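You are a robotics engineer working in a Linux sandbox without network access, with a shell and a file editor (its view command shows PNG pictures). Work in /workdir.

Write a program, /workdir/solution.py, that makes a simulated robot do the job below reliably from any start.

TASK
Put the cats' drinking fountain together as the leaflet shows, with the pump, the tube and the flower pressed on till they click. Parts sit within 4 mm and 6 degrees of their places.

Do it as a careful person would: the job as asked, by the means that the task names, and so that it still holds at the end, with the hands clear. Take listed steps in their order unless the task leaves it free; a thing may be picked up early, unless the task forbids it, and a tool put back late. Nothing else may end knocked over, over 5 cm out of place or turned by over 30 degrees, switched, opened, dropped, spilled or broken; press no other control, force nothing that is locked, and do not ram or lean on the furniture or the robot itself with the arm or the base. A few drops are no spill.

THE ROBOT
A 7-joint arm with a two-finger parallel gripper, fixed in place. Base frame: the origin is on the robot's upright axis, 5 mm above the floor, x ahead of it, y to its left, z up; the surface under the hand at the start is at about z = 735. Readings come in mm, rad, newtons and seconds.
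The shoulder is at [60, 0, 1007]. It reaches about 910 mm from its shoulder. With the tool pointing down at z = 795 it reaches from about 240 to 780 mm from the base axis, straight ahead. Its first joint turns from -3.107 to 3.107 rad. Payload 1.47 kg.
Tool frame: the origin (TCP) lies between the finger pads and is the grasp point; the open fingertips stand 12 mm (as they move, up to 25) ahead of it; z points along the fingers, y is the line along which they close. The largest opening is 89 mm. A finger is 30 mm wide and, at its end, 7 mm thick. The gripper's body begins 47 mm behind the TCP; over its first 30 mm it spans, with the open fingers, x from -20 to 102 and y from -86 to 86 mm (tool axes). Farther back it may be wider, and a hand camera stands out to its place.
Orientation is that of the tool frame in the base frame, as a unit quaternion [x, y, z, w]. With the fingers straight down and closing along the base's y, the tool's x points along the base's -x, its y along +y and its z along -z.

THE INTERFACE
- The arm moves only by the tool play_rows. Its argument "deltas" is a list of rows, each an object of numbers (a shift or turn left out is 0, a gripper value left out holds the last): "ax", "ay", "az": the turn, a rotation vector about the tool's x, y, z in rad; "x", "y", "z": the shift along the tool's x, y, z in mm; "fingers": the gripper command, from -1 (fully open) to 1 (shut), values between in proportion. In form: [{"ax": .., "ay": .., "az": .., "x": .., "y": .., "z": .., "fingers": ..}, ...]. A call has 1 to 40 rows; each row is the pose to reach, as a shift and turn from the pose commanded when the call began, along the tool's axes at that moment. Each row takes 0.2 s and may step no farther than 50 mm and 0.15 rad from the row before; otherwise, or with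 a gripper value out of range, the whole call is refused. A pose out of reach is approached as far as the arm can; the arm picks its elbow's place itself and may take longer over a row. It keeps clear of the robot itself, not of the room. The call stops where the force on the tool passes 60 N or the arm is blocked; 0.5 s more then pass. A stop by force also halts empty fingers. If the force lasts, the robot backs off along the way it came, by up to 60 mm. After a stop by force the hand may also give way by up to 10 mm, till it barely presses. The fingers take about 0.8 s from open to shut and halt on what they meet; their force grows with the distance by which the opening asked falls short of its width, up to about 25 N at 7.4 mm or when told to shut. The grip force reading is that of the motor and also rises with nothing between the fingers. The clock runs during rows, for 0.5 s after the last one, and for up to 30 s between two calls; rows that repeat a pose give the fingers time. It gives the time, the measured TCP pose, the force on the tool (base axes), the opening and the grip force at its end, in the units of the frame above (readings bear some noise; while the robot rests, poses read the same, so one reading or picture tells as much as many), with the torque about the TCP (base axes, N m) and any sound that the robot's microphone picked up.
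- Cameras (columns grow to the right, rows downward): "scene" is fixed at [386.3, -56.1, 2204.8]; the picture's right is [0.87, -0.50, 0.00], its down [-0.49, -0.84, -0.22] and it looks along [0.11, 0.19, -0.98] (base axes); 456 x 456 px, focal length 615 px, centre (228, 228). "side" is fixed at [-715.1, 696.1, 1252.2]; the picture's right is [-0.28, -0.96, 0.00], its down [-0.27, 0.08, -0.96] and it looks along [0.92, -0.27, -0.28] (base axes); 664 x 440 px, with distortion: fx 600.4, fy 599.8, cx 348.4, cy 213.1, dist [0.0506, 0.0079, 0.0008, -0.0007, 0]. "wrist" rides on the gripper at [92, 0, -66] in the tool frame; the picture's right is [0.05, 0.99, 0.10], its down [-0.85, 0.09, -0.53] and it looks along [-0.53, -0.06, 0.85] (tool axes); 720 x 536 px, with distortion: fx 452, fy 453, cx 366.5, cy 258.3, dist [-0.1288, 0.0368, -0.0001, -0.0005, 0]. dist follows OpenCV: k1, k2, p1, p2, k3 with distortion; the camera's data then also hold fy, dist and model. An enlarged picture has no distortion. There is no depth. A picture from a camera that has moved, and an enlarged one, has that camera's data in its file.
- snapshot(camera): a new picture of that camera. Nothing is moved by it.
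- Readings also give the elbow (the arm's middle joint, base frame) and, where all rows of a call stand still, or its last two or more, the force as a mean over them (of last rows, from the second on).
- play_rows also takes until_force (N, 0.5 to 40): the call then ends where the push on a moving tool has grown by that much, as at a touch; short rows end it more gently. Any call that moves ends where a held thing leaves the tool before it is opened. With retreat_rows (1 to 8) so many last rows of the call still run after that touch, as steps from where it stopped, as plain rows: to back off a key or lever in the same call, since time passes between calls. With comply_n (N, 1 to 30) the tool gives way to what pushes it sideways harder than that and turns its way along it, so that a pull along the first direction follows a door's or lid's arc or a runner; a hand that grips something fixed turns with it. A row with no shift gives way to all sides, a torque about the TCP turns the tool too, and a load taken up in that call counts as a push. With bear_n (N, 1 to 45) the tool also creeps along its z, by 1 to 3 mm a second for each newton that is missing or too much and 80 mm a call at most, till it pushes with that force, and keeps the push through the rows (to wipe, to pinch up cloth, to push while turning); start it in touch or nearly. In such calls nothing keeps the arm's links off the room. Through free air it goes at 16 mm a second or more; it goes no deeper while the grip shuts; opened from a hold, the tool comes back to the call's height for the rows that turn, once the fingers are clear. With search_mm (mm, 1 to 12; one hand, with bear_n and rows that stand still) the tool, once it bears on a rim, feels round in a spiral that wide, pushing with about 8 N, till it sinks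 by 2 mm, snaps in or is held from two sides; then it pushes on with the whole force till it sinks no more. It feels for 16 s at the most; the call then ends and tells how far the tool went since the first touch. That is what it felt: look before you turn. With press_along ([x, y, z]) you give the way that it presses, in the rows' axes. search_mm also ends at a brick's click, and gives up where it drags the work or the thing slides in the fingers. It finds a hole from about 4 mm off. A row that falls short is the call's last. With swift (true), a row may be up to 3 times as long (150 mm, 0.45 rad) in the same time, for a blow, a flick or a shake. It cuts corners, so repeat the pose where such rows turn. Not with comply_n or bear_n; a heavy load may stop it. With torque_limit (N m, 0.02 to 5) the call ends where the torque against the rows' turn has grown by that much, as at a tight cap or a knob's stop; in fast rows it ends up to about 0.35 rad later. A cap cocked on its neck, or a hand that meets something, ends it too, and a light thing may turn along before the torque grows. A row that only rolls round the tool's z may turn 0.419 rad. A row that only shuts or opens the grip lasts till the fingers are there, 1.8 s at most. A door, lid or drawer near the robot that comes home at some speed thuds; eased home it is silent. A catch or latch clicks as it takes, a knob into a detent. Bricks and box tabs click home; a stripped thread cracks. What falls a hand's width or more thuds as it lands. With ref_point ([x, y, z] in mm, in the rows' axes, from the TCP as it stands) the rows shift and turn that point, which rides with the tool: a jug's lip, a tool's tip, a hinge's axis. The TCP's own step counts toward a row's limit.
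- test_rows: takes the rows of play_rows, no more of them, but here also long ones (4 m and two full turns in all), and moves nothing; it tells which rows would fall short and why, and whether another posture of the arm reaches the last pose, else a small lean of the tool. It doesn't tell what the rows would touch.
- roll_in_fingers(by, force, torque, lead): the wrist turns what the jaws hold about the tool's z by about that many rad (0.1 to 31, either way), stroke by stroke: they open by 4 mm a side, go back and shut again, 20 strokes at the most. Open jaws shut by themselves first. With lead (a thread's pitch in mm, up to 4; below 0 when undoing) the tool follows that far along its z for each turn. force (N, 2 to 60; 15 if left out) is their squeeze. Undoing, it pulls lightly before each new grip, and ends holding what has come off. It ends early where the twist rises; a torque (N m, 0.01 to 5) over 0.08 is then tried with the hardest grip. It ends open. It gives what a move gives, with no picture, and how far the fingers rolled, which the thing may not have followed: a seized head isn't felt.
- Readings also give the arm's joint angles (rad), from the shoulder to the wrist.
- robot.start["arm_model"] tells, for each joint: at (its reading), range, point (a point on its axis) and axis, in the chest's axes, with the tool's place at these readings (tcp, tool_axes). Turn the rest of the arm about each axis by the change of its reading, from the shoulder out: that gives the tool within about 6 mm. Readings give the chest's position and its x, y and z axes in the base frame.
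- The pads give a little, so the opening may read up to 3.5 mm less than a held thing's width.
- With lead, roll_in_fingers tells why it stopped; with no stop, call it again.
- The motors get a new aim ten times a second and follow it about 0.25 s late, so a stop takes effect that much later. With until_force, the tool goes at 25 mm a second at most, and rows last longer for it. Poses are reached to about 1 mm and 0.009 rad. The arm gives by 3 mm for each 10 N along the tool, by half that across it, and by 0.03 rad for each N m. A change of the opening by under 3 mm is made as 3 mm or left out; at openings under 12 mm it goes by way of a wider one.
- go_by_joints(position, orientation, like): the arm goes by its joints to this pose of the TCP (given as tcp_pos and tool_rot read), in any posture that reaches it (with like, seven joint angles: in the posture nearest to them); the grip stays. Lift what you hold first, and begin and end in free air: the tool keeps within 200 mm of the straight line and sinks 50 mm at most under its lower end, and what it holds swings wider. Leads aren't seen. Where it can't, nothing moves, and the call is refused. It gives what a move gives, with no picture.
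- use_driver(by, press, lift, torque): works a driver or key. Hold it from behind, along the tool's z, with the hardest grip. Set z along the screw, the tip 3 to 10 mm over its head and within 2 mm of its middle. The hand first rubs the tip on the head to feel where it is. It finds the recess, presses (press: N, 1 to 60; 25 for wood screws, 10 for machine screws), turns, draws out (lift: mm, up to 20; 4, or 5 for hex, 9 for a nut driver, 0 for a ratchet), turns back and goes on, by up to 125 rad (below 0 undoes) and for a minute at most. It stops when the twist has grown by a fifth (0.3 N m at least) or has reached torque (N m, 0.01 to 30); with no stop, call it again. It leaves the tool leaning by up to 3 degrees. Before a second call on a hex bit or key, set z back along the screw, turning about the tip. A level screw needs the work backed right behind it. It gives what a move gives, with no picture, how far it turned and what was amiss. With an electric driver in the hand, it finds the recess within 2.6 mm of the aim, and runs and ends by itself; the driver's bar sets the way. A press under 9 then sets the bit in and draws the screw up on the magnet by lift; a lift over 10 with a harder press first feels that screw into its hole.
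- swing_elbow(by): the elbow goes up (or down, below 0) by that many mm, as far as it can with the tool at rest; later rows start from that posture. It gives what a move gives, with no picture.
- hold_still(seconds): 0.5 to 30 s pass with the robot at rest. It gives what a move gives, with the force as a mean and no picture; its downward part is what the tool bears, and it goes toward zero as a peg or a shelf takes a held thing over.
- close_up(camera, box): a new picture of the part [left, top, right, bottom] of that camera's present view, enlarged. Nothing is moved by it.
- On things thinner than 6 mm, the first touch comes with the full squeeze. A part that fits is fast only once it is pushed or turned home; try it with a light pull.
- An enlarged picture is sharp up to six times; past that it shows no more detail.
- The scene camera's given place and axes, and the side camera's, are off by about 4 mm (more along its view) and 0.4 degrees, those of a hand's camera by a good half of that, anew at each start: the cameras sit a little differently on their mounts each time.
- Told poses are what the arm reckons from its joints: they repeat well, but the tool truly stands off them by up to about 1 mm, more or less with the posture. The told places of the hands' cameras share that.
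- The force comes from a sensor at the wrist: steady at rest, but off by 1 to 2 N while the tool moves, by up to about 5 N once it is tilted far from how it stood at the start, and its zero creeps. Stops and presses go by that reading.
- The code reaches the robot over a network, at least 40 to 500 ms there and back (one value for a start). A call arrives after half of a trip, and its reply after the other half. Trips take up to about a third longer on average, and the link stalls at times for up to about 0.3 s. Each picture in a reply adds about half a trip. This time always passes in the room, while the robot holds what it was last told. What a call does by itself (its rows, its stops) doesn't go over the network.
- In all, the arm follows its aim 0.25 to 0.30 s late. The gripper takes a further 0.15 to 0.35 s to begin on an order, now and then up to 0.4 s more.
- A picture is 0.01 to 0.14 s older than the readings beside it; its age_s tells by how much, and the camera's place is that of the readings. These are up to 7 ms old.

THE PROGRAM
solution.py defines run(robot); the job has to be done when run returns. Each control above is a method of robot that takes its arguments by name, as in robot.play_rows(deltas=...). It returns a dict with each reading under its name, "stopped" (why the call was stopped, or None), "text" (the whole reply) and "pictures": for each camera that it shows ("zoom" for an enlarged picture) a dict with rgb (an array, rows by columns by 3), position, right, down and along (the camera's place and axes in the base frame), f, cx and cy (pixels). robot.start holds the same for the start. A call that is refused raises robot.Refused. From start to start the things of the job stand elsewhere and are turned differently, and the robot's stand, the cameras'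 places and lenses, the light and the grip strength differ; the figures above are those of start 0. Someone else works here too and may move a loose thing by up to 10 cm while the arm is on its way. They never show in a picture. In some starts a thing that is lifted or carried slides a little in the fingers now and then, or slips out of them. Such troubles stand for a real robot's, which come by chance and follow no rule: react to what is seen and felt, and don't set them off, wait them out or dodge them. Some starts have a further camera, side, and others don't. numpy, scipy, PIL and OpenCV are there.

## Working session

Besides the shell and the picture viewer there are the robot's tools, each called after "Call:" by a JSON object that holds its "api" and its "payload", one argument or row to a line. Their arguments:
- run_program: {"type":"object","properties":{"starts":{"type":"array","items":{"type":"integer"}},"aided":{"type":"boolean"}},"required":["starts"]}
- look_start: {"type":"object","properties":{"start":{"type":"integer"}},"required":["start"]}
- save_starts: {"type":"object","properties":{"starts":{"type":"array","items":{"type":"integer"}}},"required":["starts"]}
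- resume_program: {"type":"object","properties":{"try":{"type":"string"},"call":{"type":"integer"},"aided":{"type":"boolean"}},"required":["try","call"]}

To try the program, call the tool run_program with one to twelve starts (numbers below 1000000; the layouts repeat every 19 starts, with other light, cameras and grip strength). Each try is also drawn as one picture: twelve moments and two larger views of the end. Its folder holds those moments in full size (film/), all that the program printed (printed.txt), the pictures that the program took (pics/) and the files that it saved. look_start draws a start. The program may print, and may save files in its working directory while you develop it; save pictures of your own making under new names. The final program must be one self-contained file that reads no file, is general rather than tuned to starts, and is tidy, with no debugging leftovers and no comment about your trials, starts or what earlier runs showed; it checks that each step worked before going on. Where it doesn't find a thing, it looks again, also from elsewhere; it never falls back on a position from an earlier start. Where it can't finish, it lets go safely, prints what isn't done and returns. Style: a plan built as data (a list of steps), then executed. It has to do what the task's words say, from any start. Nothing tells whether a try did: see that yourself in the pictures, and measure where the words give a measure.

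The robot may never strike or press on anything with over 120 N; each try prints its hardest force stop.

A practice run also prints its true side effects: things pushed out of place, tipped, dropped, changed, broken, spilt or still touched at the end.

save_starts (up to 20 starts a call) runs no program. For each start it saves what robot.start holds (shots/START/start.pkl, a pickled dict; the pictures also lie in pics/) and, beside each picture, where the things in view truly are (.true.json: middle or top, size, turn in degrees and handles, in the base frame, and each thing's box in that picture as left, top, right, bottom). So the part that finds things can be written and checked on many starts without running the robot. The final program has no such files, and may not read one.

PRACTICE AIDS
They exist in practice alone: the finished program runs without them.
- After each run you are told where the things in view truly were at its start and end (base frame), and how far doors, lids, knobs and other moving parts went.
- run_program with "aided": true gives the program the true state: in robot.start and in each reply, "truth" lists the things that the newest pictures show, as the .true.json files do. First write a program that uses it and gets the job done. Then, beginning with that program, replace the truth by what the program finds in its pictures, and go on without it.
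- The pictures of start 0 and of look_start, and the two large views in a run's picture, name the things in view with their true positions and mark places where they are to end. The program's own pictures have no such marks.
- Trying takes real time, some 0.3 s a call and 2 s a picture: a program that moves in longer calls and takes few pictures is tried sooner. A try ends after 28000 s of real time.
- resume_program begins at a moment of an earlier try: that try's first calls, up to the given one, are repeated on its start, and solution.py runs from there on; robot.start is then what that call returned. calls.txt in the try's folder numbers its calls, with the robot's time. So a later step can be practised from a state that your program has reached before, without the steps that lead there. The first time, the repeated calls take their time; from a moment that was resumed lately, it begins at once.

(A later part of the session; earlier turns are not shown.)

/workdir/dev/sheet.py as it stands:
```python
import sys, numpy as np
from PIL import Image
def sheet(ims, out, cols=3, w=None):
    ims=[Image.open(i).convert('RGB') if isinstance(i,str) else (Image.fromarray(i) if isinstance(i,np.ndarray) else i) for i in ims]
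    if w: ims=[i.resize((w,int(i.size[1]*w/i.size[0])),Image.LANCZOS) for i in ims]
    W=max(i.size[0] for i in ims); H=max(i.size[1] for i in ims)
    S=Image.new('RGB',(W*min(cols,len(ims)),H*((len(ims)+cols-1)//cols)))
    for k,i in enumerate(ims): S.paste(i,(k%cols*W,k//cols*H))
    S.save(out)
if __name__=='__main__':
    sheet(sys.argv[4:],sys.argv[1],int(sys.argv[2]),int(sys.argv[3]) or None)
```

Call:
{"api": "run_program", "payload": {
  "starts": [19,20,21,22,23,24,25,26,27,28,34,35],
  "aided": true
}}

```text
start 19: the program ran to its end; ended at 72 s after 42 calls; force stops 0; side effects: none; picture: runs/009_start19/film.png
truly, at the start (base frame, mm): fountain bowl middle [624.0, 315.0, 774.0], turned -70.0 degrees; sponge sleeve middle [376.0, 278.0, 747.0], turned -102.0 degrees; filter basket middle [859.0, 157.0, 749.0], turned 51.0 degrees; charcoal filter middle [278.0, 358.0, 748.0], turned 140.0 degrees; charcoal filter middle [715.0, 26.0, 748.0], turned 122.0 degrees; drinking dish middle [333.0, 564.0, 751.0], turned 24.0 degrees; fountain pump middle [503.0, 499.0, 757.0], turned -42.0 degrees; riser tube middle [554.0, 92.0, 746.0], turned -113.0 degrees; flower spout middle [392.0, 422.0, 748.0], turned 73.0 degrees
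truly, at the end (base frame, mm): fountain bowl middle [624.0, 315.0, 774.0], turned -70.0 degrees; sponge sleeve middle [376.0, 278.0, 747.0], turned -102.0 degrees; filter basket middle [859.0, 157.0, 749.0], turned 51.0 degrees; charcoal filter middle [278.0, 358.0, 748.0], turned 140.0 degrees; charcoal filter middle [715.0, 26.0, 748.0], turned 122.0 degrees; drinking dish middle [333.0, 564.0, 751.0], turned 24.0 degrees; fountain pump middle [503.0, 499.0, 757.0], turned -42.0 degrees; riser tube middle [554.0, 92.0, 746.0], turned -113.0 degrees; flower spout middle [392.0, 422.0, 748.0], turned 73.0 degrees; leaflet middle [776.0, 534.0, 863.0], turned -35.0 degrees

start 20: the program ran to its end; ended at 64 s after 42 calls; force stops 0; side effects: none; picture: runs/009_start20/film.png
truly, at the start (base frame, mm): fountain bowl middle [546.0, 295.0, 788.0], turned -58.0 degrees; sponge sleeve middle [461.0, 134.0, 759.0], turned 166.0 degrees; filter basket middle [796.0, 78.0, 761.0], turned -45.0 degrees; charcoal filter middle [285.0, 343.0, 760.0], turned 136.0 degrees; charcoal filter middle [659.0, -50.0, 760.0], turned -43.0 degrees; drinking dish middle [366.0, 626.0, 763.0], turned 28.0 degrees; fountain pump middle [564.0, 111.0, 770.0], turned -76.0 degrees; riser tube middle [360.0, 252.0, 758.0], turned 40.0 degrees; flower spout middle [291.0, 496.0, 761.0], turned 46.0 degrees
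truly, at the end (base frame, mm): fountain bowl middle [546.0, 295.0, 788.0], turned -58.0 degrees; sponge sleeve middle [461.0, 134.0, 759.0], turned 166.0 degrees; filter basket middle [796.0, 78.0, 761.0], turned -45.0 degrees; charcoal filter middle [285.0, 343.0, 760.0], turned 136.0 degrees; charcoal filter middle [659.0, -50.0, 760.0], turned -43.0 degrees; drinking dish middle [366.0, 626.0, 763.0], turned 28.0 degrees; fountain pump middle [564.0, 111.0, 770.0], turned -76.0 degrees; riser tube middle [360.0, 252.0, 758.0], turned 40.0 degrees; flower spout middle [291.0, 496.0, 761.0], turned 46.0 degrees

start 21: the program ran to its end; ended at 79 s after 42 calls; force stops 0; side effects: none; picture: runs/009_start21/film.png
truly, at the start (base frame, mm): fountain bowl middle [222.0, 624.0, 781.0], turned -5.0 degrees; sponge sleeve middle [426.0, 436.0, 754.0], turned -91.0 degrees; filter basket middle [541.0, 591.0, 756.0], turned 3.0 degrees; charcoal filter middle [-84.0, 463.0, 755.0], turned -30.0 degrees; charcoal filter middle [588.0, 415.0, 755.0], turned -145.0 degrees; drinking dish middle [-119.0, 709.0, 758.0], turned -8.0 degrees; fountain pump middle [87.0, 408.0, 764.0], turned 116.0 degrees; riser tube middle [273.0, 397.0, 753.0], turned 25.0 degrees; flower spout middle [43.0, 598.0, 756.0], turned -22.0 degrees; leaflet middle [257.0, 874.0, 875.0], turned 8.0 degrees
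truly, at the end (base frame, mm): fountain bowl middle [222.0, 624.0, 781.0], turned -5.0 degrees; sponge sleeve middle [426.0, 436.0, 754.0], turned -91.0 degrees; filter basket middle [541.0, 591.0, 756.0], turned 3.0 degrees; charcoal filter middle [-84.0, 463.0, 755.0], turned -30.0 degrees; charcoal filter middle [588.0, 415.0, 755.0], turned -145.0 degrees; drinking dish middle [-119.0, 709.0, 758.0], turned -8.0 degrees; fountain pump middle [87.0, 408.0, 764.0], turned 116.0 degrees; riser tube middle [273.0, 397.0, 753.0], turned 25.0 degrees; flower spout middle [43.0, 598.0, 756.0], turned -22.0 degrees

start 22: the program ran to its end; ended at 76 s after 42 calls; force stops 0; side effects: none; picture: runs/009_start22/film.png
truly, at the start (base frame, mm): fountain bowl middle [602.0, 188.0, 768.0], turned -37.0 degrees; sponge sleeve middle [530.0, 50.0, 743.0], turned 16.0 degrees; filter basket middle [443.0, 523.0, 745.0], turned -19.0 degrees; charcoal filter middle [283.0, 394.0, 744.0], turned -51.0 degrees; charcoal filter middle [704.0, -127.0, 744.0], turned -52.0 degrees; drinking dish middle [816.0, 11.0, 747.0], turned 28.0 degrees; fountain pump middle [628.0, -20.0, 753.0], turned 179.0 degrees; riser tube middle [487.0, 310.0, 742.0], turned -62.0 degrees; flower spout middle [625.0, 415.0, 745.0], turned 168.0 degrees
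truly, at the end (base frame, mm): fountain bowl middle [602.0, 188.0, 768.0], turned -37.0 degrees; sponge sleeve middle [530.0, 50.0, 743.0], turned 16.0 degrees; filter basket middle [443.0, 523.0, 745.0], turned -19.0 degrees; charcoal filter middle [283.0, 394.0, 744.0], turned -51.0 degrees; charcoal filter middle [704.0, -127.0, 744.0], turned -52.0 degrees; drinking dish middle [816.0, 11.0, 747.0], turned 28.0 degrees; fountain pump middle [628.0, -20.0, 753.0], turned 179.0 degrees; riser tube middle [487.0, 310.0, 742.0], turned -62.0 degrees; flower spout middle [625.0, 415.0, 745.0], turned 168.0 degrees

start 23: the program ran to its end; ended at 73 s after 42 calls; force stops 0; side effects: none; picture: runs/009_start23/film.png
truly, at the start (base frame, mm): fountain bowl middle [418.0, 530.0, 774.0], turned -32.0 degrees; sponge sleeve middle [209.0, 459.0, 746.0], turned -99.0 degrees; filter basket middle [676.0, 534.0, 748.0], turned -74.0 degrees; charcoal filter middle [56.0, 405.0, 747.0], turned 174.0 degrees; charcoal filter middle [649.0, 342.0, 747.0], turned -6.0 degrees; drinking dish middle [56.0, 607.0, 750.0], turned 86.0 degrees; fountain pump middle [373.0, 350.0, 756.0], turned -103.0 degrees; riser tube middle [240.0, 610.0, 745.0], turned 165.0 degrees; flower spout middle [528.0, 352.0, 748.0], turned 136.0 degrees
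truly, at the end (base frame, mm): fountain bowl middle [418.0, 530.0, 774.0], turned -32.0 degrees; sponge sleeve middle [209.0, 459.0, 746.0], turned -99.0 degrees; filter basket middle [676.0, 534.0, 748.0], turned -74.0 degrees; charcoal filter middle [56.0, 405.0, 747.0], turned 174.0 degrees; charcoal filter middle [649.0, 342.0, 747.0], turned -6.0 degrees; drinking dish middle [56.0, 607.0, 750.0], turned 86.0 degrees; fountain pump middle [373.0, 350.0, 756.0], turned -103.0 degrees; riser tube middle [240.0, 610.0, 745.0], turned 165.0 degrees; flower spout middle [528.0, 352.0, 748.0], turned 136.0 degrees

start 24: the program ran to its end; ended at 65 s after 42 calls; force stops 0; side effects: none; picture: runs/009_start24/film.png
truly, at the start (base frame, mm): fountain bowl middle [621.0, 348.0, 770.0], turned -45.0 degrees; sponge sleeve middle [466.0, 292.0, 744.0], turned 177.0 degrees; filter basket middle [460.0, 611.0, 746.0], turned 57.0 degrees; charcoal filter middle [251.0, 539.0, 745.0], turned 103.0 degrees; charcoal filter middle [677.0, 100.0, 745.0], turned -24.0 degrees; drinking dish middle [875.0, 233.0, 748.0], turned 39.0 degrees; fountain pump middle [392.0, 390.0, 753.0], turned 170.0 degrees; riser tube middle [430.0, 466.0, 742.0], turned -54.0 degrees; flower spout middle [548.0, 146.0, 745.0], turned -27.0 degrees
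truly, at the end (base frame, mm): fountain bowl middle [621.0, 348.0, 770.0], turned -45.0 degrees; sponge sleeve middle [466.0, 292.0, 744.0], turned 177.0 degrees; filter basket middle [460.0, 611.0, 746.0], turned 57.0 degrees; charcoal filter middle [251.0, 539.0, 745.0], turned 103.0 degrees; charcoal filter middle [677.0, 100.0, 745.0], turned -24.0 degrees; drinking dish middle [875.0, 233.0, 748.0], turned 39.0 degrees; fountain pump middle [392.0, 390.0, 753.0], turned 170.0 degrees; riser tube middle [430.0, 466.0, 742.0], turned -54.0 degrees; flower spout middle [548.0, 146.0, 745.0], turned -27.0 degrees

start 25: the program ran to its end; ended at 66 s after 42 calls; force stops 0; side effects: none; picture: runs/009_start25/film.png
truly, at the start (base frame, mm): fountain bowl middle [564.0, 184.0, 790.0], turned -63.0 degrees; sponge sleeve middle [489.0, 25.0, 761.0], turned 154.0 degrees; filter basket middle [412.0, 548.0, 763.0], turned 109.0 degrees; charcoal filter middle [185.0, 379.0, 762.0], turned -67.0 degrees; charcoal filter middle [611.0, -150.0, 762.0], turned -43.0 degrees; drinking dish middle [767.0, 15.0, 765.0], turned 29.0 degrees; fountain pump middle [346.0, 280.0, 771.0], turned 65.0 degrees; riser tube middle [297.0, 187.0, 759.0], turned -147.0 degrees; flower spout middle [346.0, 127.0, 762.0], turned 69.0 degrees
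truly, at the end (base frame, mm): fountain bowl middle [564.0, 184.0, 790.0], turned -63.0 degrees; sponge sleeve middle [489.0, 25.0, 761.0], turned 154.0 degrees; filter basket middle [412.0, 548.0, 763.0], turned 109.0 degrees; charcoal filter middle [185.0, 379.0, 762.0], turned -67.0 degrees; charcoal filter middle [611.0, -150.0, 762.0], turned -43.0 degrees; drinking dish middle [767.0, 15.0, 765.0], turned 29.0 degrees; fountain pump middle [346.0, 280.0, 771.0], turned 65.0 degrees; riser tube middle [297.0, 187.0, 759.0], turned -147.0 degrees; flower spout middle [346.0, 127.0, 762.0], turned 69.0 degrees

start 26: the program ran to its end; ended at 72 s after 42 calls; force stops 0; side effects: none; picture: runs/009_start26/film.png
truly, at the start (base frame, mm): fountain bowl middle [640.0, 316.0, 790.0], turned -41.0 degrees; sponge sleeve middle [543.0, 177.0, 761.0], turned 61.0 degrees; filter basket middle [421.0, 610.0, 763.0], turned -177.0 degrees; charcoal filter middle [317.0, 404.0, 762.0], turned 147.0 degrees; charcoal filter middle [751.0, -25.0, 762.0], turned -31.0 degrees; drinking dish middle [858.0, 98.0, 765.0], turned 52.0 degrees; fountain pump middle [445.0, 251.0, 771.0], turned 144.0 degrees; riser tube middle [491.0, 424.0, 759.0], turned -65.0 degrees; flower spout middle [598.0, 105.0, 762.0], turned 0.0 degrees
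truly, at the end (base frame, mm): fountain bowl middle [640.0, 316.0, 790.0], turned -41.0 degrees; sponge sleeve middle [543.0, 177.0, 761.0], turned 61.0 degrees; filter basket middle [421.0, 610.0, 763.0], turned -177.0 degrees; charcoal filter middle [317.0, 404.0, 762.0], turned 147.0 degrees; charcoal filter middle [751.0, -25.0, 762.0], turned -31.0 degrees; drinking dish middle [858.0, 98.0, 765.0], turned 52.0 degrees; fountain pump middle [445.0, 251.0, 771.0], turned 144.0 degrees; riser tube middle [491.0, 424.0, 759.0], turned -65.0 degrees; flower spout middle [598.0, 105.0, 762.0], turned 0.0 degrees; leaflet middle [840.0, 488.0, 880.0], turned -47.0 degrees

start 27: the program ran to its end; ended at 64 s after 42 calls; force stops 0; side effects: none; picture: runs/009_start27/film.png
truly, at the start (base frame, mm): fountain bowl middle [685.0, 301.0, 784.0], turned -32.0 degrees; sponge sleeve middle [527.0, 490.0, 758.0], turned -23.0 degrees; filter basket middle [427.0, 570.0, 760.0], turned 32.0 degrees; charcoal filter middle [405.0, 327.0, 759.0], turned -55.0 degrees; charcoal filter middle [759.0, -50.0, 759.0], turned -57.0 degrees; drinking dish middle [931.0, 52.0, 762.0], turned -50.0 degrees; fountain pump middle [631.0, 499.0, 768.0], turned 26.0 degrees; riser tube middle [663.0, 90.0, 757.0], turned -15.0 degrees; flower spout middle [538.0, 187.0, 760.0], turned 78.0 degrees
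truly, at the end (base frame, mm): fountain bowl middle [685.0, 301.0, 784.0], turned -32.0 degrees; sponge sleeve middle [527.0, 490.0, 758.0], turned -23.0 degrees; filter basket middle [427.0, 570.0, 760.0], turned 32.0 degrees; charcoal filter middle [405.0, 327.0, 759.0], turned -55.0 degrees; charcoal filter middle [759.0, -50.0, 759.0], turned -57.0 degrees; drinking dish middle [931.0, 52.0, 762.0], turned -50.0 degrees; fountain pump middle [631.0, 499.0, 768.0], turned 26.0 degrees; riser tube middle [663.0, 90.0, 757.0], turned -15.0 degrees; flower spout middle [538.0, 187.0, 760.0], turned 78.0 degrees

start 28: the program ran to its end; ended at 73 s after 42 calls; force stops 0; side effects: none; picture: runs/009_start28/film.png
truly, at the start (base frame, mm): fountain bowl middle [642.0, 214.0, 782.0], turned 52.0 degrees; sponge sleeve middle [570.0, -16.0, 755.0], turned 109.0 degrees; filter basket middle [478.0, 534.0, 757.0], turned -134.0 degrees; charcoal filter middle [372.0, 277.0, 756.0], turned -9.0 degrees; charcoal filter middle [758.0, -164.0, 756.0], turned 177.0 degrees; drinking dish middle [855.0, 30.0, 759.0], turned 73.0 degrees; fountain pump middle [513.0, 48.0, 765.0], turned 116.0 degrees; riser tube middle [572.0, 436.0, 754.0], turned 88.0 degrees; flower spout middle [399.0, 137.0, 757.0], turned 94.0 degrees
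truly, at the end (base frame, mm): fountain bowl middle [642.0, 214.0, 782.0], turned 52.0 degrees; sponge sleeve middle [570.0, -16.0, 755.0], turned 109.0 degrees; filter basket middle [478.0, 534.0, 757.0], turned -134.0 degrees; charcoal filter middle [372.0, 277.0, 756.0], turned -9.0 degrees; charcoal filter middle [758.0, -164.0, 756.0], turned 177.0 degrees; drinking dish middle [855.0, 30.0, 759.0], turned 73.0 degrees; fountain pump middle [513.0, 48.0, 765.0], turned 116.0 degrees; riser tube middle [572.0, 436.0, 754.0], turned 88.0 degrees; flower spout middle [399.0, 137.0, 757.0], turned 94.0 degrees

start 34: the program ran to its end; ended at 73 s after 42 calls; force stops 0; side effects: none; picture: runs/009_start34/film.png
truly, at the start (base frame, mm): fountain bowl middle [362.0, 567.0, 788.0], turned -41.0 degrees; sponge sleeve middle [144.0, 503.0, 761.0], turned -54.0 degrees; filter basket middle [610.0, 283.0, 763.0], turned -69.0 degrees; charcoal filter middle [4.0, 735.0, 762.0], turned -121.0 degrees; charcoal filter middle [496.0, 148.0, 762.0], turned 160.0 degrees; drinking dish middle [235.0, 816.0, 765.0], turned -37.0 degrees; fountain pump middle [320.0, 362.0, 771.0], turned 30.0 degrees; riser tube middle [282.0, 671.0, 759.0], turned -150.0 degrees; flower spout middle [114.0, 604.0, 762.0], turned -67.0 degrees
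truly, at the end (base frame, mm): fountain bowl middle [362.0, 567.0, 788.0], turned -41.0 degrees; sponge sleeve middle [144.0, 503.0, 761.0], turned -54.0 degrees; filter basket middle [610.0, 283.0, 763.0], turned -69.0 degrees; charcoal filter middle [4.0, 735.0, 762.0], turned -121.0 degrees; charcoal filter middle [496.0, 148.0, 762.0], turned 160.0 degrees; drinking dish middle [235.0, 816.0, 765.0], turned -37.0 degrees; fountain pump middle [320.0, 362.0, 771.0], turned 30.0 degrees; riser tube middle [282.0, 671.0, 759.0], turned -150.0 degrees; flower spout middle [114.0, 604.0, 762.0], turned -67.0 degrees

start 35: the program ran to its end; ended at 67 s after 42 calls; force stops 0; side effects: none; picture: runs/009_start35/film.png
truly, at the start (base frame, mm): fountain bowl middle [413.0, 504.0, 772.0], turned -57.0 degrees; sponge sleeve middle [358.0, 288.0, 746.0], turned 38.0 degrees; filter basket middle [631.0, 325.0, 748.0], turned 58.0 degrees; charcoal filter middle [90.0, 627.0, 747.0], turned -15.0 degrees; charcoal filter middle [531.0, 174.0, 747.0], turned -92.0 degrees; drinking dish middle [159.0, 809.0, 750.0], turned 42.0 degrees; fountain pump middle [294.0, 606.0, 755.0], turned -38.0 degrees; riser tube middle [325.0, 645.0, 775.0], turned 25.0 degrees; flower spout middle [260.0, 386.0, 747.0], turned -35.0 degrees
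truly, at the end (base frame, mm): fountain bowl middle [413.0, 504.0, 772.0], turned -57.0 degrees; sponge sleeve middle [358.0, 288.0, 746.0], turned 38.0 degrees; filter basket middle [631.0, 325.0, 748.0], turned 58.0 degrees; charcoal filter middle [90.0, 627.0, 747.0], turned -15.0 degrees; charcoal filter middle [531.0, 174.0, 747.0], turned -92.0 degrees; drinking dish middle [159.0, 809.0, 750.0], turned 42.0 degrees; fountain pump middle [294.0, 606.0, 755.0], turned -38.0 degrees; riser tube middle [325.0, 645.0, 775.0], turned 25.0 degrees; flower spout middle [260.0, 386.0, 747.0], turned -35.0 degrees
```

```bash
cd /workdir; ls runs; df -h . | tail -1; python3 dev/sheet.py pics/a.png 6 300 runs/0{07,08,09,10,11,12,13,14,15,16,17,18}*/pics/001_scene.png
```

```text
002_start0
003_start12
004_start12
005_start12
006_start12
009_start19
009_start20
009_start21
009_start22
009_start23
009_start24
009_start25
009_start26
009_start27
009_start28
009_start34
009_start35
/dev/vda        252G  2.3G   79G   3% /Traceback (most recent call last):
  File "/workdir/dev/sheet.py", line 11, in <module>
    sheet(sys.argv[4:],sys.argv[1],int(sys.argv[2]),int(sys.argv[3]) or None)
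    ~~~~~^^^^^^^^^^^^^^^^^^^^^^^^^^^^^^^^^^^^^^^^^^^^^^^^^^^^^^^^^^^^^^^^^^^^
  File "/workdir/dev/sheet.py", line 4, in sheet
    ims=[Image.open(i).convert('RGB') if isinstance(i,str) else (Image.fromarray(i) if isinstance(i,np.ndarray) else i) for i in ims]
         ~~~~~~~~~~^^^
    fp = builtins.open(filename, "rb")
FileNotFoundError: [Errno 2] No such file or directory: 'runs/007*/pics/001_scene.png'
```

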